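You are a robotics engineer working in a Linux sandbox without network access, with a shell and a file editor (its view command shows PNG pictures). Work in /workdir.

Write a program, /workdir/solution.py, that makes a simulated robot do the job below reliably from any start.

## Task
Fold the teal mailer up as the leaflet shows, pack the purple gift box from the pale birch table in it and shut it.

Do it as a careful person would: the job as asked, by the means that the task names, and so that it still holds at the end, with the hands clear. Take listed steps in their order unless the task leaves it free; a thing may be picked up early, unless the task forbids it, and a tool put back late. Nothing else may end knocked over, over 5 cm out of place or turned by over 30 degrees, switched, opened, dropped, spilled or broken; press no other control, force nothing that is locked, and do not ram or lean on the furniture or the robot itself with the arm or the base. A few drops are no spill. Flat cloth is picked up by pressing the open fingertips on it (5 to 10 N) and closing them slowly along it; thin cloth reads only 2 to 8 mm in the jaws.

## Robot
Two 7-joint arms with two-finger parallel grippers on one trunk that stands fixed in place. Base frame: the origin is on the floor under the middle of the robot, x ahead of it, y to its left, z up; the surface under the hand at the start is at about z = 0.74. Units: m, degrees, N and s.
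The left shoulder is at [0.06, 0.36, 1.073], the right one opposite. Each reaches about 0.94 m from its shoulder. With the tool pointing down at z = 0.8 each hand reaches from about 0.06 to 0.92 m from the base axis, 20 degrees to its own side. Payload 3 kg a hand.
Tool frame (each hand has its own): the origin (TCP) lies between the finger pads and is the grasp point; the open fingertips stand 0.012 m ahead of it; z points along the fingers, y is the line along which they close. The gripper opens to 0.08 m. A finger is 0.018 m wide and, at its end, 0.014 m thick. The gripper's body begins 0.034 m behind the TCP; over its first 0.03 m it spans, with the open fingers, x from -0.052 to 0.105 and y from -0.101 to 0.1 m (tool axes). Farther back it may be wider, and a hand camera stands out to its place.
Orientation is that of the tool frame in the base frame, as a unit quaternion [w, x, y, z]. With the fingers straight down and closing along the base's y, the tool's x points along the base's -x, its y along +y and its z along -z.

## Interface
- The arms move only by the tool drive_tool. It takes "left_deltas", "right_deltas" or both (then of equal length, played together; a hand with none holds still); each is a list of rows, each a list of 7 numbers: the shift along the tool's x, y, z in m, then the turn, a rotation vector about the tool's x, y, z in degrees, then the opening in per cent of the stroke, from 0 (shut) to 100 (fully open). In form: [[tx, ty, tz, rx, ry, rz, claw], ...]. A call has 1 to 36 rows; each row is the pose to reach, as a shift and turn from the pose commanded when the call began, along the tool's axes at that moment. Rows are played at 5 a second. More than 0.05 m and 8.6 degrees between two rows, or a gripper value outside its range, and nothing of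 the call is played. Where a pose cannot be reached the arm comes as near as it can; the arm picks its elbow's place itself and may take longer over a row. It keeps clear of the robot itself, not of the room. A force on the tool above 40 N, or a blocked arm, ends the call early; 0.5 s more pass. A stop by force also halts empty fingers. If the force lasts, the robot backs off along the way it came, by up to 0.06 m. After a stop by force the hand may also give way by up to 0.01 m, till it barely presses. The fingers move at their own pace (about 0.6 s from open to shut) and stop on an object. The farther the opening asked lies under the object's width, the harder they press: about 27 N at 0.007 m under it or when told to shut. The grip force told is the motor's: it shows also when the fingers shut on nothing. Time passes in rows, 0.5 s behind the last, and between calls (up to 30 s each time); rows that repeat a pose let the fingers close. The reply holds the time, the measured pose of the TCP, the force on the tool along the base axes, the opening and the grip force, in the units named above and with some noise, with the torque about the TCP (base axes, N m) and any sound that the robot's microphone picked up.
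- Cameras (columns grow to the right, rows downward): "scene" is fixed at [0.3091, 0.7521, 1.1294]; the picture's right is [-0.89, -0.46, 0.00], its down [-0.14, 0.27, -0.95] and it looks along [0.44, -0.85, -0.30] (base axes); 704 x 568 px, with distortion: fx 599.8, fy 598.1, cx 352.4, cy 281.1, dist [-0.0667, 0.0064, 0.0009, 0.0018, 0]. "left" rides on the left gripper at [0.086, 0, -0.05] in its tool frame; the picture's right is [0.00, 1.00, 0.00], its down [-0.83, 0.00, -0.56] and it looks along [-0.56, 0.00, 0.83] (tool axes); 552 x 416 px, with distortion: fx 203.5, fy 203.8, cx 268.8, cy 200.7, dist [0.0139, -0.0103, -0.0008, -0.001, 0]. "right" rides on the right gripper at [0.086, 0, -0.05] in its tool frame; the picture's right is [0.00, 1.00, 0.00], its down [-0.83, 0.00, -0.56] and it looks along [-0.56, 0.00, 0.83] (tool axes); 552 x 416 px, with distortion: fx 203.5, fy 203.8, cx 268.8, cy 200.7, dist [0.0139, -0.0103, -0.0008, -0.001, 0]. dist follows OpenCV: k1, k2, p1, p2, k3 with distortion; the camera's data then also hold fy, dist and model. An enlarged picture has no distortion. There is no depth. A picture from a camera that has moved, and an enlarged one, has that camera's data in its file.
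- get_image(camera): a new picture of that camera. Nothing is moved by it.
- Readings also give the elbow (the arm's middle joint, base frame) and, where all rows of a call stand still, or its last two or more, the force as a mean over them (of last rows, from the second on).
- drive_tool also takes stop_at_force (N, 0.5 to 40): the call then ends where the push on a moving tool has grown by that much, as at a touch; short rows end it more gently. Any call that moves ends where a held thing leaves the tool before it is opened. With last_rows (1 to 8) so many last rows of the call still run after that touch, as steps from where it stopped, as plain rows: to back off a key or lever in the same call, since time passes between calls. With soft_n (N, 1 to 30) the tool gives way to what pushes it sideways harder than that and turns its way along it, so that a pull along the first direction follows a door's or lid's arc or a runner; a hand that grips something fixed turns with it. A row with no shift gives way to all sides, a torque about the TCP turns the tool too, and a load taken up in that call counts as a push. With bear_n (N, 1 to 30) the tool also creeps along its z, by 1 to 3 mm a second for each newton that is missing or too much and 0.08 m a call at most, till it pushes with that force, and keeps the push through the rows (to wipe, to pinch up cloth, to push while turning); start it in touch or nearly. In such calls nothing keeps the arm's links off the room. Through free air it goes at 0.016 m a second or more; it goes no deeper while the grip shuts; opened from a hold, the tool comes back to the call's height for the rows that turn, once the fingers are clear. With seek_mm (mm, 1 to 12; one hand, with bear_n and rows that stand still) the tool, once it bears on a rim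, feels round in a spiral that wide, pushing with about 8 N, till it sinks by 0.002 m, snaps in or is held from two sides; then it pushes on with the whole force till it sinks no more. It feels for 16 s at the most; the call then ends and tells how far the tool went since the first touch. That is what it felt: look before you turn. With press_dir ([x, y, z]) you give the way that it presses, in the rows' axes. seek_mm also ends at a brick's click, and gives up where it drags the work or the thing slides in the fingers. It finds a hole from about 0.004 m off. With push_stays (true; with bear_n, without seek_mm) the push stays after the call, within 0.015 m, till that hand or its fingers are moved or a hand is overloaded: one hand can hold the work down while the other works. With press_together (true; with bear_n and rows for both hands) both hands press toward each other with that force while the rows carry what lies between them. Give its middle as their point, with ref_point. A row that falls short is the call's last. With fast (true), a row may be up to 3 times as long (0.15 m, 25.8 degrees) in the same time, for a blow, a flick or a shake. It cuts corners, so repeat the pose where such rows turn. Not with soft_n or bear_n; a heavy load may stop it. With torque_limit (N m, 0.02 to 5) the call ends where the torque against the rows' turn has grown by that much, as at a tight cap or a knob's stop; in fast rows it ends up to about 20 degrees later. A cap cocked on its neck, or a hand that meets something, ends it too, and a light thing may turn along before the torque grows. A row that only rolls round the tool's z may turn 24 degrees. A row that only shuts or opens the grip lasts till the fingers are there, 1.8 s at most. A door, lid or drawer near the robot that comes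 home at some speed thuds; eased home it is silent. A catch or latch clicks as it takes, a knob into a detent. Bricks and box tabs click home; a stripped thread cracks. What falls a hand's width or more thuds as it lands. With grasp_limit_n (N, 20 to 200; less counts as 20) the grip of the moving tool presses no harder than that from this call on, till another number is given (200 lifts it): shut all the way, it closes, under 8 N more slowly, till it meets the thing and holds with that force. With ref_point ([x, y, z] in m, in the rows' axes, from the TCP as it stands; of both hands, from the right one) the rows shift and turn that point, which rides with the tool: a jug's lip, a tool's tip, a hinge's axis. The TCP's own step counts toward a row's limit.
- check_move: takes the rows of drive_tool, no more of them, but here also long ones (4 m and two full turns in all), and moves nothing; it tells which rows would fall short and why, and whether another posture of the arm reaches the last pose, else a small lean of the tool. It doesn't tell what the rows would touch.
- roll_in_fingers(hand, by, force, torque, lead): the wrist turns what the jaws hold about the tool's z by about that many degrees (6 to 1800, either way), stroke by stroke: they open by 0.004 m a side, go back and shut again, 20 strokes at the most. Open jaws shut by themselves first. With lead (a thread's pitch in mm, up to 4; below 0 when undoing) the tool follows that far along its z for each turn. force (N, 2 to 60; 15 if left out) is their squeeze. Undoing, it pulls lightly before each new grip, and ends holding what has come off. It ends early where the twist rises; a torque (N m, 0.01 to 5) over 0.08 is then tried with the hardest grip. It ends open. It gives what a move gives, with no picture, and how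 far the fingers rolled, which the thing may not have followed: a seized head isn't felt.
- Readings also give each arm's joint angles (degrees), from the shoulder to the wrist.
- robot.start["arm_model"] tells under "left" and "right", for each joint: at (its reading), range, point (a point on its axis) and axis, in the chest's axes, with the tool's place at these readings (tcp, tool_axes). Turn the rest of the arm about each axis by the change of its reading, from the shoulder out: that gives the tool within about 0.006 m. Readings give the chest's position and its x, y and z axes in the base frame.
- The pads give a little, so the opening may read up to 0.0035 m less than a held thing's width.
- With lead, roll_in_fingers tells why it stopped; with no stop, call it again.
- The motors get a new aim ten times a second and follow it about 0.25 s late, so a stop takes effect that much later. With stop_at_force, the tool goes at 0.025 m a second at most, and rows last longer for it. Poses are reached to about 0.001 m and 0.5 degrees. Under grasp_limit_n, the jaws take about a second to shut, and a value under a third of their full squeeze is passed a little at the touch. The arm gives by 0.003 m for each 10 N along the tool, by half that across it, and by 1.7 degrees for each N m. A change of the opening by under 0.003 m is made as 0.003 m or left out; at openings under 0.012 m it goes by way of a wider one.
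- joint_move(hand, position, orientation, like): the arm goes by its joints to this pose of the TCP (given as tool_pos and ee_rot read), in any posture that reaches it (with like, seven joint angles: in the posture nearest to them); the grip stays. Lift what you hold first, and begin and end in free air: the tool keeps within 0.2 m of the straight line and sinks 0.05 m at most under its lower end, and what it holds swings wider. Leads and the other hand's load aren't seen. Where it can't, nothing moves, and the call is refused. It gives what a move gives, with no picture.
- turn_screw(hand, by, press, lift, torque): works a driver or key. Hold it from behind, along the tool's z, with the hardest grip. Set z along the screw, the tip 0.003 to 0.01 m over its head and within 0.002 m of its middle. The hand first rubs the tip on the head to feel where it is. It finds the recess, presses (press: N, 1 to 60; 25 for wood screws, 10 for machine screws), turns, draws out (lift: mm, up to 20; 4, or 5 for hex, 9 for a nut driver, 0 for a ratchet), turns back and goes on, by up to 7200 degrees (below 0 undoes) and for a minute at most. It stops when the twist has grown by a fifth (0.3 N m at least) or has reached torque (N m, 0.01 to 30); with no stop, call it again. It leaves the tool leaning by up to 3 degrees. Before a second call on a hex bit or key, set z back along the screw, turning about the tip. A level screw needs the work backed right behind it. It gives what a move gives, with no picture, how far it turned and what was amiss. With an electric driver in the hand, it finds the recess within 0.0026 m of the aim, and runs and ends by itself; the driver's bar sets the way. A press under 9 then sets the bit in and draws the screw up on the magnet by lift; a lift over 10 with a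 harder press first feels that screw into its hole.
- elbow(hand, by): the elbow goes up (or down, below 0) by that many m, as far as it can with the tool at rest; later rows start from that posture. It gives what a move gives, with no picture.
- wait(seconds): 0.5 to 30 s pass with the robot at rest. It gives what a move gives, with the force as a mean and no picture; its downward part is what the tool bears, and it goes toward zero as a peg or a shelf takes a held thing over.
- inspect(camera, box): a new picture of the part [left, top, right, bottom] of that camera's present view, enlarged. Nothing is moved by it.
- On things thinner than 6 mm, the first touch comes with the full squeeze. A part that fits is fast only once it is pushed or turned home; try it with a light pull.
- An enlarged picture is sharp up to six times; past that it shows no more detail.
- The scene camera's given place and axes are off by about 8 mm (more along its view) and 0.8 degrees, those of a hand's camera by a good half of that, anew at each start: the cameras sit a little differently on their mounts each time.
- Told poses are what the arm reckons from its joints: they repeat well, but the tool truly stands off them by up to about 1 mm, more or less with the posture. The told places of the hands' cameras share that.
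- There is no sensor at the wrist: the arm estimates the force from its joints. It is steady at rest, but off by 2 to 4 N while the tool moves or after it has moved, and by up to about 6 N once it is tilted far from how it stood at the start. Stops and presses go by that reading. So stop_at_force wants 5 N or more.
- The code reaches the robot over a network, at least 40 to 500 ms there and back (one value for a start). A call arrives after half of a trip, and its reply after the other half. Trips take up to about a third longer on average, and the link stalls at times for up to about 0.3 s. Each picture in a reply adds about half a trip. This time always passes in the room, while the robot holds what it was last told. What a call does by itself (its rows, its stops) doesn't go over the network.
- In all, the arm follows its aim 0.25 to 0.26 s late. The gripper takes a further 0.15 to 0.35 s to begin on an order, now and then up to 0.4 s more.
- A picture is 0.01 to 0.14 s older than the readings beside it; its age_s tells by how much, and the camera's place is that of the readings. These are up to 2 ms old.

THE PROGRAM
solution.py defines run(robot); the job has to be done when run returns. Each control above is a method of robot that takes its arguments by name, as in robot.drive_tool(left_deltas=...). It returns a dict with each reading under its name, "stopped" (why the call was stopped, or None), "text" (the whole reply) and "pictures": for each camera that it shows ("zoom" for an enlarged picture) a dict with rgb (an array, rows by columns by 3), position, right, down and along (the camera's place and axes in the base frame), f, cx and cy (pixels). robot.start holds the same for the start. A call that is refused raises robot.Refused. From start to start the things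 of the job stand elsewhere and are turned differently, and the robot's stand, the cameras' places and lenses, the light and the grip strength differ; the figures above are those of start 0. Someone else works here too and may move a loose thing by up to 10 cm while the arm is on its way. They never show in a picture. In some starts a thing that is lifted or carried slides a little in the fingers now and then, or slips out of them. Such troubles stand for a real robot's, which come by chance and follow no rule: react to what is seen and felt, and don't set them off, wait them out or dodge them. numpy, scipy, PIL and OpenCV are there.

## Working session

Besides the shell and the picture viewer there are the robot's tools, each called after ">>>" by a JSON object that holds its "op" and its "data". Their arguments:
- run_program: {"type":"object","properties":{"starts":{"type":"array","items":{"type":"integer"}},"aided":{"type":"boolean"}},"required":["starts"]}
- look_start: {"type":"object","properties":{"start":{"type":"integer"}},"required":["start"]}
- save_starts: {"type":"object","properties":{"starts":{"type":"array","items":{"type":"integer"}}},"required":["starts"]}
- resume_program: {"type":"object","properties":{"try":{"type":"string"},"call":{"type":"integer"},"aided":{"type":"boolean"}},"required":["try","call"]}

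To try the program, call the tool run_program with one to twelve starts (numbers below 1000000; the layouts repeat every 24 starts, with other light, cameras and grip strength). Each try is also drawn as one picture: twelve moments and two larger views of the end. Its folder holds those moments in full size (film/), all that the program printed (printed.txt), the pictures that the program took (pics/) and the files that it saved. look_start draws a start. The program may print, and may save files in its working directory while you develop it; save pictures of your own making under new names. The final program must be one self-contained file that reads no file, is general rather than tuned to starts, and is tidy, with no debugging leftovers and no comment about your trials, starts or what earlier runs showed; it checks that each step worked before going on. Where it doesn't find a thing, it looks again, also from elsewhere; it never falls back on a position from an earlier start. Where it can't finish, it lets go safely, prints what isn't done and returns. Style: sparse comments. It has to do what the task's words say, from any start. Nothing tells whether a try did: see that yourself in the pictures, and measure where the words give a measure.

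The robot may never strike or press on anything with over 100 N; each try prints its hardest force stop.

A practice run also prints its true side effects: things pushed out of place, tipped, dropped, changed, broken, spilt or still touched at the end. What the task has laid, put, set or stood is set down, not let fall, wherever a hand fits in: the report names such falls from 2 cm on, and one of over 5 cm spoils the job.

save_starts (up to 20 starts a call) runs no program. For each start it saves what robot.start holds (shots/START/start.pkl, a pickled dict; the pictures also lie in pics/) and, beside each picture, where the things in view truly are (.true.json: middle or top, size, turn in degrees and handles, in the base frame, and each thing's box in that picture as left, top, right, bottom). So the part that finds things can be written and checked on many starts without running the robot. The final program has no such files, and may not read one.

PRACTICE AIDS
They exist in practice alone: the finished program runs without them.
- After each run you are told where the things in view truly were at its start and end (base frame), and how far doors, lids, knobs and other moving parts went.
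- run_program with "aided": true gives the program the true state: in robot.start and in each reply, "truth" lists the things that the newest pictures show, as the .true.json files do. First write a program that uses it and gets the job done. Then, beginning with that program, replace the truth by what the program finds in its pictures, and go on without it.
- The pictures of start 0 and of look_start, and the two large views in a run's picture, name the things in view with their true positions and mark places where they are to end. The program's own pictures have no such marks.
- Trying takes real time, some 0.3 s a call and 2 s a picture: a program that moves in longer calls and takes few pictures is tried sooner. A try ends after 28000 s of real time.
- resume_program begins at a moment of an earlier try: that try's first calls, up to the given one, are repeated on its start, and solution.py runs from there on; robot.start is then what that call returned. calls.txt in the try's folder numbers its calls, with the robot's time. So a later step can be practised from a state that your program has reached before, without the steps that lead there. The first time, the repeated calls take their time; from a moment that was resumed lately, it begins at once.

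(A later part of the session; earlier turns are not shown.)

>>> {"op": "run_program", "data": {"starts": [1,8,10], "aided": true}}

```text
start 1: the program ran to its end; ended at 518 s after 204 calls; force stops 0; side effects: none; picture: runs/057_start1/film.png
truly, at the start (base frame, m): teal mailer middle [0.751, 0.249, 0.741], turned 45.0 degrees; gift box middle [0.746, -0.054, 0.75], turned -58.0 degrees; teal mailer inside top [0.748, 0.252, 0.742], turned 45.0 degrees; gift box middle [0.79, -0.18, 0.75], turned 3.0 degrees; teal mailer tuck flap middle [0.601, 0.402, 0.741], turned to -0.0 degrees (shut 90.0, open 0.0); teal mailer left lid wing middle [0.581, 0.289, 0.741], turned to 0.0 degrees (shut 90.0, open 0.0); teal mailer lid middle [0.65, 0.352, 0.741], turned to -0.0 degrees (shut 90.0, open 0.0); teal mailer left back ear middle [0.626, 0.226, 0.741], turned to 0.0 degrees (shut 90.0, open 0.0); teal mailer right lid wing middle [0.714, 0.42, 0.741], turned to 0.0 degrees (shut 90.0, open 0.0); teal mailer back wall middle [0.7, 0.301, 0.741], turned to -0.0 degrees (shut 90.0, open 0.0); teal mailer left front ear middle [0.726, 0.125, 0.741], turned to -0.0 degrees (shut 90.0, open 0.0); teal mailer left inner wall middle [0.64, 0.14, 0.741], turned to 0.0 degrees (shut 90.0, open 0.0); teal mailer left outer wall middle [0.674, 0.173, 0.741], turned to -0.0 degrees (shut 90.0, open 0.0); teal mailer right back ear middle [0.776, 0.374, 0.741], turned to 0.0 degrees (shut 90.0, open 0.0); teal mailer left wall top middle [0.657, 0.156, 0.741], turned to 0.0 degrees (shut 90.0, open 0.0); gift box middle [0.79, 0.5, 0.75], turned 5.0 degrees
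truly, at the end (base frame, m): teal mailer middle [0.623, 0.162, 0.741], turned -89.0 degrees; gift box middle [0.652, -0.223, 0.75], turned -90.0 degrees; teal mailer inside top [0.627, 0.162, 0.742], turned -89.0 degrees; teal mailer left lid wing middle [0.689, 0.255, 0.835], turned to 20.4 degrees (shut 90.0, open 0.0); teal mailer right lid wing middle [0.691, 0.07, 0.835], turned to 22.3 degrees (shut 90.0, open 0.0); teal mailer tuck flap middle [0.721, 0.163, 0.894], turned to 1.3 degrees (shut 90.0, open 0.0); teal mailer left wall top middle [0.622, 0.246, 0.785], turned to 90.1 degrees (shut 90.0, open 0.0); teal mailer right wall top middle [0.624, 0.078, 0.785], turned to 85.5 degrees (shut 90.0, open 0.0); teal mailer lid middle [0.694, 0.163, 0.831], turned to -22.6 degrees (shut 90.0, open 0.0); teal mailer left outer wall middle [0.622, 0.248, 0.763], turned to 89.4 degrees (shut 90.0, open 0.0); teal mailer left back ear middle [0.652, 0.246, 0.762], turned to 89.4 degrees (shut 90.0, open 0.0); teal mailer left inner wall middle [0.622, 0.243, 0.764], turned to 89.0 degrees (shut 90.0, open 0.0); teal mailer right outer wall middle [0.624, 0.076, 0.763], turned to 89.4 degrees (shut 90.0, open 0.0); teal mailer right back ear middle [0.654, 0.078, 0.762], turned to 89.4 degrees (shut 90.0, open 0.0); teal mailer right inner wall middle [0.624, 0.081, 0.764], turned to 93.6 degrees (shut 90.0, open 0.0); teal mailer left front ear middle [0.593, 0.245, 0.761], turned to 89.4 degrees (shut 90.0, open 0.0)
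truly, parts that move: teal mailer tuck flap turns from 90 (shut) to 0 (open) degrees: -0 at the start, -0 to 1.4 on the way, 1.3 at the end; teal mailer left lid wing turns from 90 (shut) to 0 (open) degrees: 0 at the start, -11.1 to 20.4 on the way, 20.4 at the end; teal mailer lid turns from 90 (shut) to 0 (open) degrees: -0 at the start, -44.8 to 0.8 on the way, -22.6 at the end; teal mailer left back ear turns from 90 (shut) to 0 (open) degrees: 0 at the start, -1.3 to 143.3 on the way, 89.4 at the end; teal mailer right lid wing turns from 90 (shut) to 0 (open) degrees: 0 at the start, -0.7 to 22.3 on the way, 22.3 at the end; teal mailer back wall turns from 90 (shut) to 0 (open) degrees: -0 at the start, -0 to 137.8 on the way, 89.2 at the end; teal mailer left front ear turns from 90 (shut) to 0 (open) degrees: -0 at the start, -8.5 to 140.6 on the way, 89.4 at the end; teal mailer left inner wall turns from 90 (shut) to 0 (open) degrees: 0 at the start, 0 to 94.8 on the way, 89 at the end
Not finished: out of reach. 204

start 8: the program ran to its end; ended at 286 s after 145 calls; force stops 0; side effects: none; picture: runs/057_start8/film.png
truly, at the start (base frame, m): teal mailer middle [0.774, 0.164, 0.741], turned 63.0 degrees; gift box middle [0.809, -0.132, 0.75], turned -174.0 degrees; teal mailer inside top [0.77, 0.166, 0.742], turned 63.0 degrees; teal mailer tuck flap middle [0.583, 0.261, 0.741], turned to -0.0 degrees (shut 90.0, open 0.0); teal mailer lid middle [0.645, 0.229, 0.741], turned to -0.0 degrees (shut 90.0, open 0.0); teal mailer right lid wing middle [0.685, 0.314, 0.741], turned to 0.0 degrees (shut 90.0, open 0.0); gift box middle [0.84, -0.23, 0.75], turned 3.0 degrees; teal mailer left lid wing middle [0.6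, 0.147, 0.741], turned to 0.0 degrees (shut 90.0, open 0.0); teal mailer back wall middle [0.709, 0.197, 0.741], turned to -0.0 degrees (shut 90.0, open 0.0); teal mailer right back ear middle [0.758, 0.29, 0.741], turned to 0.0 degrees (shut 90.0, open 0.0); teal mailer left back ear middle [0.662, 0.102, 0.741], turned to 0.0 degrees (shut 90.0, open 0.0); teal mailer left inner wall middle [0.703, 0.025, 0.741], turned to 0.0 degrees (shut 90.0, open 0.0); teal mailer left wall top middle [0.714, 0.046, 0.741], turned to 0.0 degrees (shut 90.0, open 0.0)
truly, at the end (base frame, m): teal mailer middle [0.762, 0.183, 0.741], turned 64.0 degrees; gift box middle [0.702, -0.223, 0.75], turned -90.0 degrees; teal mailer inside top [0.758, 0.184, 0.742], turned 64.0 degrees; teal mailer right lid wing middle [0.672, 0.332, 0.741], turned to 0.0 degrees (shut 90.0, open 0.0); teal mailer right back ear middle [0.745, 0.309, 0.741], turned to 0.0 degrees (shut 90.0, open 0.0); teal mailer left inner wall middle [0.693, 0.043, 0.741], turned to -0.0 degrees (shut 90.0, open 0.0); teal mailer left wall top middle [0.703, 0.064, 0.741], turned to -0.0 degrees (shut 90.0, open 0.0); gift box middle [0.84, 0.45, 0.75], turned 5.0 degrees; teal mailer tuck flap middle [0.571, 0.278, 0.741], turned to -0.0 degrees (shut 90.0, open 0.0); teal mailer lid middle [0.632, 0.247, 0.741], turned to 0.0 degrees (shut 90.0, open 0.0); teal mailer left outer wall middle [0.714, 0.086, 0.741], turned to 0.0 degrees (shut 90.0, open 0.0); teal mailer left front ear middle [0.779, 0.057, 0.741], turned to 0.0 degrees (shut 90.0, open 0.0); teal mailer right inner wall middle [0.831, 0.322, 0.741], turned to -0.0 degrees (shut 90.0, open 0.0); teal mailer right wall top middle [0.821, 0.301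, 0.741], turned to -0.0 degrees (shut 90.0, open 0.0); teal mailer right outer wall middle [0.81, 0.279, 0.741], turned to 0.0 degrees (shut 90.0, open 0.0); teal mailer back wall middle [0.697, 0.215, 0.741], turned to -0.0 degrees (shut 90.0, open 0.0)
truly, parts that move: teal mailer tuck flap turns from 90 (shut) to 0 (open) degrees: -0 at the start, -0 to -0 on the way, -0 at the end; teal mailer lid turns from 90 (shut) to 0 (open) degrees: -0 at the start, -0 to -0 on the way, 0 at the end; teal mailer right lid wing turns from 90 (shut) to 0 (open) degrees: 0 at the start, 0 to 0 on the way, 0 at the end; teal mailer left lid wing turns from 90 (shut) to 0 (open) degrees: 0 at the start, 0 to 0 on the way, 0 at the end; teal mailer back wall turns from 90 (shut) to 0 (open) degrees: -0 at the start, -0 to -0 on the way, -0 at the end; teal mailer right back ear turns from 90 (shut) to 0 (open) degrees: 0 at the start, 0 to 0 on the way, 0 at the end; teal mailer left back ear turns from 90 (shut) to 0 (open) degrees: 0 at the start, 0 to 0 on the way, 0 at the end; teal mailer left inner wall turns from 90 (shut) to 0 (open) degrees: 0 at the start, 0 to 0 on the way, -0 at the end
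Not finished: could not bring the blank to the table's edge. 145

start 10: the program ran to its end; ended at 47 s after 29 calls; force stops 0; side effects: none; picture: runs/057_start10/film.png
truly, at the start (base frame, m): teal mailer middle [0.663, 0.238, 0.741], turned -52.0 degrees; gift box middle [0.815, -0.001, 0.75], turned -89.0 degrees; teal mailer inside top [0.666, 0.24, 0.742], turned -52.0 degrees; gift box middle [0.74, -0.18, 0.75], turned 3.0 degrees; teal mailer left front ear middle [0.542, 0.278, 0.741], turned to -0.0 degrees (shut 90.0, open 0.0); teal mailer left inner wall middle [0.568, 0.362, 0.741], turned to 0.0 degrees (shut 90.0, open 0.0); teal mailer left wall top middle [0.582, 0.343, 0.741], turned to 0.0 degrees (shut 90.0, open 0.0); teal mailer left outer wall middle [0.597, 0.324, 0.741], turned to -0.0 degrees (shut 90.0, open 0.0); teal mailer left back ear middle [0.655, 0.365, 0.741], turned to 0.0 degrees (shut 90.0, open 0.0); teal mailer front wall middle [0.605, 0.194, 0.741], turned to 0.0 degrees (shut 90.0, open 0.0); teal mailer right front ear middle [0.67, 0.111, 0.741], turned to -0.0 degrees (shut 90.0, open 0.0); teal mailer right inner wall middle [0.758, 0.114, 0.741], turned to 0.0 degrees (shut 90.0, open 0.0); teal mailer right wall top middle [0.743, 0.133, 0.741], turned to 0.0 degrees (shut 90.0, open 0.0); teal mailer left lid wing middle [0.723, 0.402, 0.741], turned to 0.0 degrees (shut 90.0, open 0.0); teal mailer back wall middle [0.721, 0.283, 0.741], turned to -0.0 degrees (shut 90.0, open 0.0); teal mailer right outer wall middle [0.729, 0.153, 0.741], turned to -0.0 degrees (shut 90.0, open 0.0)
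truly, at the end (base frame, m): teal mailer middle [0.663, 0.238, 0.741], turned -52.0 degrees; gift box middle [0.815, -0.001, 0.75], turned -89.0 degrees; teal mailer inside top [0.666, 0.24, 0.742], turned -52.0 degrees; teal mailer left inner wall middle [0.568, 0.362, 0.741], turned to 0.0 degrees (shut 90.0, open 0.0); teal mailer left wall top middle [0.582, 0.343, 0.741], turned to 0.0 degrees (shut 90.0, open 0.0); teal mailer left outer wall middle [0.597, 0.324, 0.741], turned to -0.0 degrees (shut 90.0, open 0.0); teal mailer left back ear middle [0.655, 0.365, 0.741], turned to 0.0 degrees (shut 90.0, open 0.0); teal mailer left front ear middle [0.542, 0.278, 0.741], turned to -0.0 degrees (shut 90.0, open 0.0); teal mailer left lid wing middle [0.723, 0.402, 0.741], turned to 0.0 degrees (shut 90.0, open 0.0); gift box middle [0.74, -0.18, 0.75], turned 3.0 degrees; teal mailer back wall middle [0.721, 0.283, 0.741], turned to -0.0 degrees (shut 90.0, open 0.0); teal mailer front wall middle [0.605, 0.194, 0.741], turned to 0.0 degrees (shut 90.0, open 0.0); gift box middle [0.74, 0.5, 0.75], turned 5.0 degrees; teal mailer lid middle [0.777, 0.326, 0.741], turned to -0.0 degrees (shut 90.0, open 0.0); teal mailer tuck flap middle [0.832, 0.368, 0.741], turned to -0.0 degrees (shut 90.0, open 0.0); teal mailer right front ear middle [0.67, 0.111, 0.741], turned to -0.0 degrees (shut 90.0, open 0.0)
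truly, parts that move: teal mailer left front ear turns from 90 (shut) to 0 (open) degrees: -0 at the start, -0 to -0 on the way, -0 at the end; teal mailer left inner wall turns from 90 (shut) to 0 (open) degrees: 0 at the start, 0 to 0 on the way, 0 at the end; teal mailer left wall top turns from 90 (shut) to 0 (open) degrees: 0 at the start, 0 to 0 on the way, 0 at the end; teal mailer left outer wall turns from 90 (shut) to 0 (open) degrees: -0 at the start, -0 to -0 on the way, -0 at the end; teal mailer left back ear turns from 90 (shut) to 0 (open) degrees: 0 at the start, 0 to 0 on the way, 0 at the end; teal mailer front wall turns from 90 (shut) to 0 (open) degrees: 0 at the start, 0 to 0 on the way, 0 at the end; teal mailer right front ear turns from 90 (shut) to 0 (open) degrees: -0 at the start, -0 to -0 on the way, -0 at the end; teal mailer right inner wall turns from 90 (shut) to 0 (open) degrees: 0 at the start, 0 to 0 on the way, 0 at the end
Setback while trying to put the gift box aside: out of reach
Setback while trying to put the gift box aside: out of reach
Setback while trying to put the gift box aside: out of reach
Setback while trying to put the gift box aside: out of reach
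Not finished: could not put the gift box aside. 29
```

```bash
cd /workdir; ls; ls src dev runs | head -150; wc -l src/*
```

```text
build.sh
dev
mk.sh
pics
runs
shots
solution.py
src
start0
tmp
dev:
chk.py
e1.py
e10.py
e11.py
e12.py
e13.py
e14.py
e15.py
e16.py
e17.py
e18.py
e19.py
e2.py
e20.py
e21.py
e22.py
e23.py
e24.py
e25.py
e26.py
e27.py
e28.py
e29.py
e3.py
e30.py
e4.py
e5.py
e6.py
e7.py
e8.py
e9.py
geo.py
ikx.py
lg.sh
lib0.py
lib1.py
lib2.py
lib3.py
lib4.py
mont.py
obs.py
ortho.py
selfc.py
selfc2.py
t_survey.py
tail.py

runs:
003_start0
004_start0
005_start0
006_start0
007_start0
008_start0
009_start0
010_start0
011_start0
012_start0
013_start0
014_start0
015_start0
016_start0
017_start0
018_start0
019_start0
020_start0
021_start0
022_start0
023_start0
024_start0
025_start0
026_start0
027_start0
028_start0
029_start0
030_start20
030_start23
030_start6
031_start8
032_start23
032_start6
033_start0
034_start0
035_start0
036_start0
037_start0
038_start0
039_start0
040_start0
041_start0
042_start0
043_start0
044_start0
045_start0
046_start0
047_start0
048_start0
049_start0
050_start0
051_start0
052_start0
053_start0
054_start0
055_start0
056_start0
057_start1
057_start10
057_start8

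src:
a_motion.py
b_vision.py
c_job.py
  193 src/a_motion.py
  310 src/b_vision.py
  560 src/c_job.py
 1063 total
```

```bash
cd /workdir; cat src/a_motion.py src/b_vision.py
```

```text
"""Fold the teal mailer, pack the purple gift box in it and shut the lid.

The mailer's frame has its origin under the middle of the base, y towards the lid and z up.
A pose is (TCP position, tool axes, opening). Lengths are in metres, angles in degrees.
"""
import re
from contextlib import suppress
from functools import partial

import cv2
import numpy as np
from scipy.spatial.transform import Rotation

TABLE = 0.74
X, Y, Z = np.eye(3)
HANDS = {-1: "left", 1: "right"}
TIP, HALF_FINGER, FINGER = 0.012, 0.009, 0.0135
INNER_TIP = np.array([-HALF_FINGER, 0, TIP])
OUTER_TIP = np.array([HALF_FINGER, 0, TIP])
HEEL = np.array([-0.052, 0, -0.046])
SHOULDERS = {"left": np.array([0.06, 0.36, 1.073]), "right": np.array([0.06, -0.36, 1.073])}
ELBOW_OUT = [-83, 51, 98, 137, -57, 68, 50]
TRAVEL_Z = TABLE + 0.24
SET_TIME = 7


class Setback(Exception):
    """A move did not go as planned; the step may be tried again."""


class Unfinished(Exception):
    """The job cannot be completed."""


def sin(angle):
    return np.sin(np.radians(angle))


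def cos(angle):
    return np.cos(np.radians(angle))


def wrap(angle, period=360):
    return (angle + period / 2) % period - period / 2


def norm(vector):
    return float(np.linalg.norm(vector))


def vec(*parts):
    return np.array(parts, float)


def turn(vector):
    return Rotation.from_rotvec(np.radians(vector)).as_matrix()


def swing(first, second, angle):
    return first * cos(angle) + second * sin(angle)


def axes(fingers, camera_side):
    z = fingers / norm(fingers)
    x = camera_side - z * (camera_side @ z)
    x = x / norm(x)
    return np.column_stack([x, np.cross(z, x), z])


def leaning(side, angle):
    """Fingers down, with the wrist and the camera tipped towards the given side."""
    side = side / norm(side)
    return axes(-swing(Z, side, angle), side)


def touching(point, tool, part, opening=0.0):
    """The pose that puts a part of the hand at a point."""
    return point - tool @ part, tool, opening


def shifted(pose, by, opening=None):
    return pose[0] + by, pose[1], pose[2] if opening is None else opening


def within_reach(hand, pose):
    fingers = pose[1][:, 2]
    wrist = pose[0] - fingers * 0.21 - SHOULDERS[hand]
    return np.hypot(wrist @ fingers, norm(np.cross(wrist, fingers)) - 0.088) < 0.7


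class Frame:
    def __init__(self, x, y, yaw):
        self.origin, self.yaw, self.axes = vec(x, y, TABLE), yaw, turn(Z * yaw)

    def point(self, local):
        return self.origin + local @ self.axes.T

    def local(self, point):
        return (point - self.origin) @ self.axes

    def pose(self, local):
        return self.point(local[0]), self.axes @ local[1], local[2]

    def child(self, x, y, yaw):
        return Frame(*self.point(vec(x, y, 0))[:2], self.yaw + yaw)


class Arms:
    """Keeps each hand's aim apart from the pose that the robot has as commanded, which a stop resets."""

    def __init__(self, robot):
        self.robot, self.reply = robot, robot.start
        self.aim = {hand: self.measured(hand) for hand in HANDS.values()}
        self.commanded, self.posture = dict(self.aim), {}

    def measured(self, hand):
        w, x, y, z = self.reply[hand + "_ee_rot"]
        return vec(*self.reply[hand + "_tool_pos"]), Rotation.from_quat([x, y, z, w]).as_matrix(), self.opening(hand)

    def opening(self, hand):
        return self.reply[hand + "_width"]

    def gripping(self, hand):
        return self.reply[hand + "_finger_force"] > 8

    def force(self, hand):
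        return vec(*self.reply[hand + "_wrist_force"])

    def _rows(self, hand, way, step, twist):
        rows, (start, tool, _) = [], self.commanded[hand]
        for end, end_tool, opening in way:
            spin = np.degrees(Rotation.from_matrix(tool.T @ end_tool).as_rotvec())
            count = max(1, int(np.ceil(max(norm(end - start) / step, norm(spin) / twist) - 1e-6)))
            rows += [(start + (end - start) * t, tool @ turn(spin * t), opening) for t in np.arange(1, count + 1) / count]
            start, tool = end, end_tool
        return rows

    def _deltas(self, hand, rows):
        start, tool, _ = self.commanded[hand]
        return [[*(tool.T @ (p - start)).tolist(), *np.degrees(Rotation.from_matrix(tool.T @ r).as_rotvec()).tolist(),
                 float(np.clip(opening / 0.0008, 0, 100))] for p, r, opening in rows]

    def move(self, ways, step=0.04, twist=8.0, carrying=False, **options):
        """Take each hand through its poses; tells whether a click was heard."""
        restore = {hand: [pose] for hand, pose in self.aim.items() if pose is not self.commanded[hand]}
        rows = {hand: self._rows(hand, way, step, twist) for hand, way in {**restore, **ways}.items()}
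        count, clicked = max(map(len, rows.values())), False
        rows = {hand: r + r[-1:] * (count - len(r)) for hand, r in rows.items()}
        for first in range(0, count, 36):
            part = {hand: r[first:first + 36] for hand, r in rows.items()}
            self.reply = self.robot.drive_tool(**{hand + "_deltas": self._deltas(hand, r) for hand, r in part.items()}, **options)
            clicked |= "click" in self.reply["text"]
            stopped = self.reply["stopped"] or ("out of reach" if "out of reach" in self.reply["text"] else None)
            if stopped:
                self.posture = {}
                self.commanded = {hand: shifted(self.measured(hand), 0, 0.0 if self.gripping(hand) else None) for hand in self.aim}
                self.aim.update({hand: self.commanded[hand] for hand in ways})
                slip = re.search(r"row (\d+).*left the tool", stopped)
                if carrying or not slip:
                    raise Setback(stopped)
                played = min(first + int(slip[1]), count - 1)
                return self.move({hand: r[played:] for hand, r in rows.items()}, step, twist, **options) or clicked
            for hand, r in part.items():
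                self.aim[hand] = self.commanded[hand] = r[-1]
        return clicked

    def go(self, hand, *way, **options):
        return self.move({hand: way}, **options)

    def over_to(self, hand, pose):
        """The way to a pose by the travelling height, with a short stop at its end."""
        here = self.aim[hand]
        above = [shifted(p, Z * max(0, TRAVEL_Z - p[0][2])) for p in (here, pose)]
        return [*above, above[1], pose, pose]

    def grip(self, hand, opening, **options):
        self.go(hand, *[shifted(self.aim[hand], 0, opening)] * 6, **options)

    def pause(self, seconds):
        self.reply = self.robot.wait(seconds=seconds)

    def settle(self, hand, pose):
        """Reach a pose with the elbow out, so that the arms keep clear of each other."""
        x, y, z, w = Rotation.from_matrix(pose[1]).as_quat()
        self.reply = self.robot.joint_move(hand=hand, position=pose[0].tolist(), orientation=[w, x, y, z], like=ELBOW_OUT)
        self.aim[hand] = self.commanded[hand] = pose[0], pose[1], self.aim[hand][2]
        self.posture[hand] = vec(*self.reply[hand + "_joint angles"])

    def retire(self, poses):
        self.move({hand: self.over_to(hand, pose)[:2] + [pose] for hand, pose in poses.items()})
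        for hand, pose in poses.items():
            if hand not in self.posture or np.abs(self.reply[hand + "_joint angles"] - self.posture[hand]).max() > 15:
                self.settle(hand, pose)
# The blank: each panel has its parent, a point and the direction of its crease, and its flat outline.
BASE_X, BASE_Y, WALL, CARD = 0.0857, 0.051, 0.0441, 0.002
LID_HINGE = vec(0, 0.0516, 0.0445)
LID_LENGTH, LID_X, WING, TUCK = 0.0995, 0.078, 0.035, 0.038
GIFT = vec(0.089, 0.051, 0.021)


def mirrored(half):
    return half + [(-x, y) for x, y in half[::-1] if x]


def strip(start, end, start_width, end_width):
    return [(start, -start_width), (end, -end_width), (end, end_width), (start, start_width)]


def blank_panels():
    ear = [(0.0835, 0.0945), (0.1055, 0.093), (0.131, 0.078), (0.131, 0.0577), (0.1267, 0.0537), (0.0835, 0.0537)]
    wing = [(0.078, 0.0965), (0.087, 0.1), (0.095, 0.107), (0.102, 0.117), (0.113, 0.138), (0.113, 0.177), (0.078, 0.189)]
    notch = [(0.011 * cos(a), -0.096 + 0.011 * sin(a)) for a in (0, 45, 90)]
    corner = [(0.0488 + 0.024 * cos(a), 0.208 + 0.024 * sin(a)) for a in (0, 22.5, 45, 67.5, 90)]
    panels = {
        "base": (None, (0, 0), X, strip(-BASE_X, BASE_X, BASE_Y, BASE_Y)),
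        "front": ("base", (0, -BASE_Y), -X, mirrored([(0.0845, -BASE_Y), (0.0845, -0.096)] + notch)),
        "back": ("base", (0, BASE_Y), X, mirrored([(0.0845, BASE_Y), (0.0845, 0.0945)])),
        "lid": ("back", (0, 0.0945), X, mirrored([(LID_X, 0.0945), (LID_X, 0.194)])),
        "tuck": ("lid", (0, 0.194), X, mirrored([(0.0728, 0.194)] + corner)),
    }
    for side, name in HANDS.items():
        for part, parent, crease, outline in (
            ("front ear", "front", 0.0835, [(x, -y) for x, y in ear]),
            ("back ear", "back", 0.0835, ear),
            ("wing", "lid", LID_X, wing),
            ("outer", "base", BASE_X, strip(BASE_X, 0.1298, 0.052, 0.052)),
            ("top", name + " outer", 0.1298, strip(0.1298, 0.1345, 0.05, 0.049)),
            ("inner", name + " top", 0.1345, strip(0.1345, 0.1776, 0.049, 0.046)),
        ):
            panels[f"{name} {part}"] = parent, (side * crease, 0), -side * Y, [(side * x, y) for x, y in outline]
    return {name: (parent, vec(*point, CARD / 2), axis, np.c_[outline, np.full(len(outline), CARD / 2)])
            for name, (parent, point, axis, outline) in panels.items()}


PANELS = blank_panels()
CREASES = [name for name in PANELS if name != "base"]
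PLACE = ["x", "y", "yaw"]
MOUNT = {hand: [f"{hand} camera {i}" for i in range(6)] for hand in HANDS.values()}


def frame_of(state):
    return Frame(*(state[key] for key in PLACE))


def rodrigues(vector):
    return cv2.Rodrigues(np.radians(vector))[0]


def mailer_faces(state):
    """Each panel's outline and its half thickness, as a vector along its normal."""
    frame = frame_of(state)
    placed, faces = {None: (frame.axes, frame.origin)}, []
    for name, (parent, point, axis, outline) in PANELS.items():
        spin, shift = placed[parent]
        fold = rodrigues(axis * state.get(name, 0.0))
        spin, shift = placed[name] = spin @ fold, shift + spin @ (point - fold @ point)
        faces.append((outline @ spin.T + shift, spin[:, 2] * CARD / 2))
    return faces


def gift_faces(state):
    foot = vec((-1, -1, 0), (1, -1, 0), (1, 1, 0), (-1, 1, 0)) * GIFT / 2
    low = frame_of(state).point(foot) + Z * state.get("lift", 0.0)
    high = low + Z * GIFT[2]
    return [(high, 0 * Z)] + [(np.array([low[i - 1], low[i], high[i], high[i - 1]]), 0 * Z) for i in range(4)]


def corners_of(faces):
    return np.vstack([corners for corners, _ in faces])


def hand_parts(opening):
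    """Corner points of the fingers and of the gripper's body, in the tool frame."""
    sections = ((0.012, -0.002, 0.017, 0.014), (0.014, -0.002, 0.03, -0.025), (0.014, 0, 0.05, -0.04))
    finger = vec(*[(x * half, opening / 2 + y, z) for half, *ys, z in sections for x in (-1, 1) for y in ys])
    return finger, finger * vec(1, -1, 1), vec(*[(x, y, z) for x, z in ((-0.02, -0.03), (0.02, -0.06)) for y in (-0.2, 0.2)])


def tealness(rgb):
    red, green, blue = np.moveaxis(rgb, -1, 0)
    return (0.5 * (green + blue) - red) / (0.5 * (green + blue) + red + 16) - 0.06


def purpleness(rgb):
    red, green, blue = np.moveaxis(rgb, -1, 0)
    return (np.minimum(red, blue) - green) / (np.minimum(red, blue) + green + 16) - 0.03


def birchness(rgb):
    return np.where(tealness(rgb) < -0.04, 1.3 * rgb[..., 1] - rgb[..., 2], np.nan)


def sample(image, pixels):
    pixels = np.float32(pixels)
    return cv2.remap(image, pixels[..., 0], pixels[..., 1], cv2.INTER_LINEAR, borderValue=[np.nan] * 3)


class View:
    """A hand camera's picture. A state may hold corrections to the camera's mount, in the tool's axes."""

    def __init__(self, picture, hand, pose):
        self.rgb = cv2.GaussianBlur(np.float32(picture["rgb"]), (0, 0), 0.7)
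        self.hand, self.tcp, self.tool = hand, pose[0], pose[1]
        self.centre = vec(*picture["position"])
        self.axes = vec(picture["right"], picture["down"], picture["along"])
        self.focal = vec(picture["f"], picture.get("fy", picture["f"]))
        self.middle = vec(picture["cx"], picture["cy"])
        self.lens = picture.get("dist", np.zeros(5))
        self.size = vec(*self.rgb.shape[1::-1])
        for part in hand_parts(pose[2]):
            hidden = cv2.convexHull(np.int32(self.project(self.tcp + part @ self.tool.T, {})))
            cv2.fillConvexPoly(self.rgb, hidden, [np.nan] * 3)

    def camera(self, state):
        error = vec(*(state.get(key, 0.0) for key in MOUNT[self.hand]))
        return self.centre + self.tool @ error[:3], self.axes @ rodrigues(self.tool @ error[3:]).T

    def project(self, points, state):
        centre, looking = self.camera(state)
        seen = (points - centre) @ looking.T
        x, y = np.moveaxis(np.clip(seen[..., :2] / np.maximum(seen[..., 2:], 1e-3), -1.7, 1.7), -1, 0)
        k1, k2, p1, p2, k3 = self.lens
        r2 = np.minimum(x * x + y * y, 3)
        radial = 1 + r2 * (k1 + r2 * (k2 + r2 * k3))
        bent = np.stack([x * radial + 2 * p1 * x * y + p2 * (r2 + 2 * x * x),
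                         y * radial + 2 * p2 * x * y + p1 * (r2 + 2 * y * y)], -1)
        return bent * self.focal + self.middle

    def outlines(self, faces, state):
        """The faces' corners on the side that the camera sees."""
        return [corners + half * np.sign(half @ (self.centre - corners[0])) for corners, half in faces]

    def paint(self, faces, state, scale=1.0):
        canvas = np.zeros(np.int32(self.size[::-1] * scale), np.uint8)
        outlines = self.outlines(faces, state)
        pixels = np.int32(((self.project(np.vstack(outlines), state) + 0.5) * scale - 0.5) * 16)
        for polygon in np.split(pixels, np.cumsum([len(o) for o in outlines[:-1]])):
            cv2.fillPoly(canvas, [polygon], 1, shift=4)
        return canvas


class Tracker:
    """Fits the outline of a thing to the pixels of its colour in some views."""

    COARSE = 0.25

    def __init__(self, faces, colour, views):
        self.faces, self.views = faces, views
        self.scores = [np.float32(colour(view.rgb)) for view in views]
        self.signs = [cv2.resize(np.nan_to_num(np.sign(score)), tuple(np.int32(view.size * self.COARSE)), interpolation=cv2.INTER_AREA)
                      for score, view in zip(self.scores, views)]

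    def overlap(self, state):
        faces = self.faces(state)
        return sum(float((view.paint(faces, state, self.COARSE) * signs).sum()) for view, signs in zip(self.views, self.signs))

    def search(self, state, steps):
        """Climb towards the best overlap, one value at a time, with shrinking steps."""
        best = self.overlap(state)
        for scale in (1, 1, 0.5, 0.25):
            for key, step in steps.items():
                for trial in [{**state, key: state[key] + step * scale * n} for n in (-1, 1, -2, 2)]:
                    score = self.overlap(trial)
                    if score > best + 1:
                        best, state = score, trial
        return state

    def _edges(self, view, score, state, reach):
        """Points on the outline, with the way out of it and how far that way the colour ends."""
        faces = self.faces(state)
        outlines = view.outlines(faces, state)
        corners = np.vstack(outlines)
        pixels = view.project(corners, state)
        first, mixes, normals = 0, [], []
        for outline in outlines:
            index = first + np.arange(len(outline))
            first += len(outline)
            sense = np.sign(cv2.contourArea(np.float32(pixels[index]), True))
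            for a, b in zip(index, np.roll(index, -1)):
                along = pixels[b] - pixels[a]
                count = int(norm(corners[b] - corners[a]) / 0.004) if norm(along) > 5 else 0
                for t in (np.arange(count) + 0.5) / max(count, 1):
                    mixes.append((a, b, t))
                    normals.append(sense * vec(along[1], -along[0]) / norm(along))
        (a, b, t), normals = np.array(mixes).T, np.array(normals)
        blend = np.zeros((len(t), len(corners)))
        blend[np.arange(len(t)), np.int32(a)], blend[np.arange(len(t)), np.int32(b)] = 1 - t, t
        points = blend @ corners
        pixels = view.project(points, state)
        metre = view.focal[0] / np.maximum((points - view.centre) @ view.axes[2], 0.02)

        def across(image, offsets):
            return sample(image, pixels[:, None] + normals[:, None] * (offsets * metre[:, None])[..., None])

        canvas = np.float32(view.paint(faces, state))
        rim = (across(canvas, vec(0.0025, 0.004, 0.006)) < 0.5).all(1) & (across(canvas, vec(-0.002, -0.004)) > 0.5).all(1)
        offsets = np.linspace(-reach, reach, 41)
        values = across(score, offsets)
        rim &= np.isfinite(values).all(1)
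        inside, outside = values[:, :-1], values[:, 1:]
        with np.errstate(invalid="ignore", divide="ignore"):
            ends = np.where((inside > 0) & (outside <= 0), offsets[:-1] + inside / (inside - outside) * reach / 20, np.inf)
        gaps = ends[np.arange(len(ends)), np.abs(ends).argmin(1)]
        found = rim & np.isfinite(gaps)
        targets = pixels[found] + normals[found] * (gaps * metre)[found, None]
        return blend[found], normals[found] / metre[found, None], targets, gaps[rim]

    def refine(self, state, spreads):
        """Least squares on the outline; the spreads tell which values may change, and by about how much."""
        keys, spread = list(spreads), vec(*spreads.values())
        change = np.zeros(len(keys))

        def changed(by):
            return {**state, **{key: state.get(key, 0.0) + value for key, value in zip(keys, by * spread)}}

        for reach in (0.012, 0.008, 0.005, 0.003, 0.003):
            edges = [self._edges(view, score, changed(change), reach) for view, score in zip(self.views, self.scores)]

            def misses(by):
                trial = changed(by)
                faces = self.faces(trial)
                return np.concatenate([
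                    ((view.project(blend @ np.vstack(view.outlines(faces, trial)), trial) - targets) * normals).sum(1)
                    for view, (blend, normals, targets, _) in zip(self.views, edges)]) / 0.002

            miss = misses(change)
            slope = np.column_stack([(misses(change + 0.01 * unit) - miss) / 0.01 for unit in np.eye(len(keys))])
            step = np.zeros(len(keys))
            for _ in range(5):
                weight = 1 / (1 + ((miss + slope @ step) * 0.002 / (reach / 4)) ** 2)
                step = -np.linalg.solve(slope.T * weight @ slope + np.eye(len(keys)), slope.T * weight @ miss + change)
            change = change + step
        return changed(change)

    def agreement(self, state):
        """The share of the outline that lies on a colour edge."""
        gaps = np.concatenate([self._edges(view, score, state, 0.003)[3] for view, score in zip(self.views, self.scores)])
        return float((np.abs(gaps) < 0.002).mean()) if len(gaps) > 20 else 0.0


def fit_mailer(views, guesses, changed):
    """The state that fits best, starting from some guesses, and how well it fits."""
    tracker = Tracker(mailer_faces, tealness, views)
    creases = [key for key in changed if key in CREASES]
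    found = [tracker.search(guess, {"x": 0.006, "y": 0.006, "yaw": 3, **dict.fromkeys(["lid", *creases], 8)}) for guess in guesses]
    loose = {**dict.fromkeys(("front", "back", "lid"), 4), **dict.fromkeys(creases, 10)}
    state = tracker.refine(max(found, key=tracker.overlap), {"x": 0.01, "y": 0.01, "yaw": 3, **loose})
    return state, tracker.agreement(state)


class Plan:
    """The table as seen from straight above, put together from some views."""

    CELL = 0.002
    XS, YS = np.arange(0.3, 1.05, CELL), np.arange(-0.65, 0.75, CELL)

    def __init__(self, views, state, height=0.0):
        self.points = np.stack([*np.meshgrid(self.XS, self.YS, indexing="ij"), np.full((len(self.XS), len(self.YS)), TABLE + height)], -1)
        self.layers = np.array([sample(view.rgb, view.project(self.points, state)) for view in views])

    def share(self, test):
        """In which part of the views that show a place it passes a test."""
        with np.errstate(invalid="ignore"):
            return test(self.layers).sum(0) / np.maximum(np.isfinite(self.layers[..., 0]).sum(0), 1)

    def patches(self, mask, smallest):
        """The points of each connected patch, largest first."""
        count, labels, stats, _ = cv2.connectedComponentsWithStats(cv2.morphologyEx(np.uint8(mask), cv2.MORPH_CLOSE, np.ones((5, 5))))
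        areas = stats[:, cv2.CC_STAT_AREA] * self.CELL ** 2
        return [self.points[labels == i] for i in sorted(range(1, count), key=lambda i: -areas[i]) if areas[i] > smallest]

    def near_edge(self, behind):
        """A frame on the table's near edge, with x pointing onto the table."""
        birch = birchness(self.layers)
        columns = np.abs(self.YS - 0.05) < 0.35
        rise = (birch[:, 4:] - birch[:, :-4])[:, self.XS[2:-2] < behind][:, :, columns]
        rise = np.float32(np.nan_to_num(np.clip(rise, 0, 80)).mean(0))
        best = []
        for slope in np.arange(-0.15, 0.151, 0.005):
            rows = np.arange(len(rise))[:, None] + slope * self.YS[columns] / self.CELL
            score = np.nan_to_num(sample(rise, np.stack(np.broadcast_arrays(np.arange(rise.shape[1]), rows), -1))).mean(1)
            top = np.flatnonzero(score > 0.6 * score.max())
            top = top[np.abs(top - score.argmax()) < 4]
            best.append((score.max(), np.average(self.XS[2:][top], weights=score[top] + 1e-9), slope))
        strength, x, slope = max(best)
        return Frame(x, 0, -np.degrees(np.arctan(slope))) if strength > 10 else None

    def room(self, edge):
        """A function that tells how far a point is from other things and from the table's far and side edges."""
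        depth, along, _ = np.moveaxis(edge.local(self.points), -1, 0)
        near = (np.abs(depth - 0.1) < 0.08) & (np.abs(along) < 0.3)
        clear = cv2.dilate(np.uint8(self.share(lambda rgb: np.fmax(tealness(rgb), purpleness(rgb)) > 0) > 0), np.ones((7, 7))) > 0
        clear |= depth < 0.02
        for rgb in self.layers:
            birch, tint = birchness(rgb), rgb / (rgb.sum(-1, keepdims=True) + 1)
            usual = near & np.isfinite(birch)
            alike = np.linalg.norm(tint - np.median(tint[usual], 0), axis=-1) < 0.035
            clear |= alike & (birch > 0.62 * np.median(birch[usual])) | (rgb[..., 1] > 235) & (rgb[..., 2] > 160)
        clear = cv2.morphologyEx(np.uint8(clear), cv2.MORPH_CLOSE, np.ones((7, 7)))
        distance = cv2.distanceTransform(clear, cv2.DIST_L2, 5) * self.CELL
        return lambda point: distance[np.abs(self.XS - point[0]).argmin(), np.abs(self.YS - point[1]).argmin()]
```

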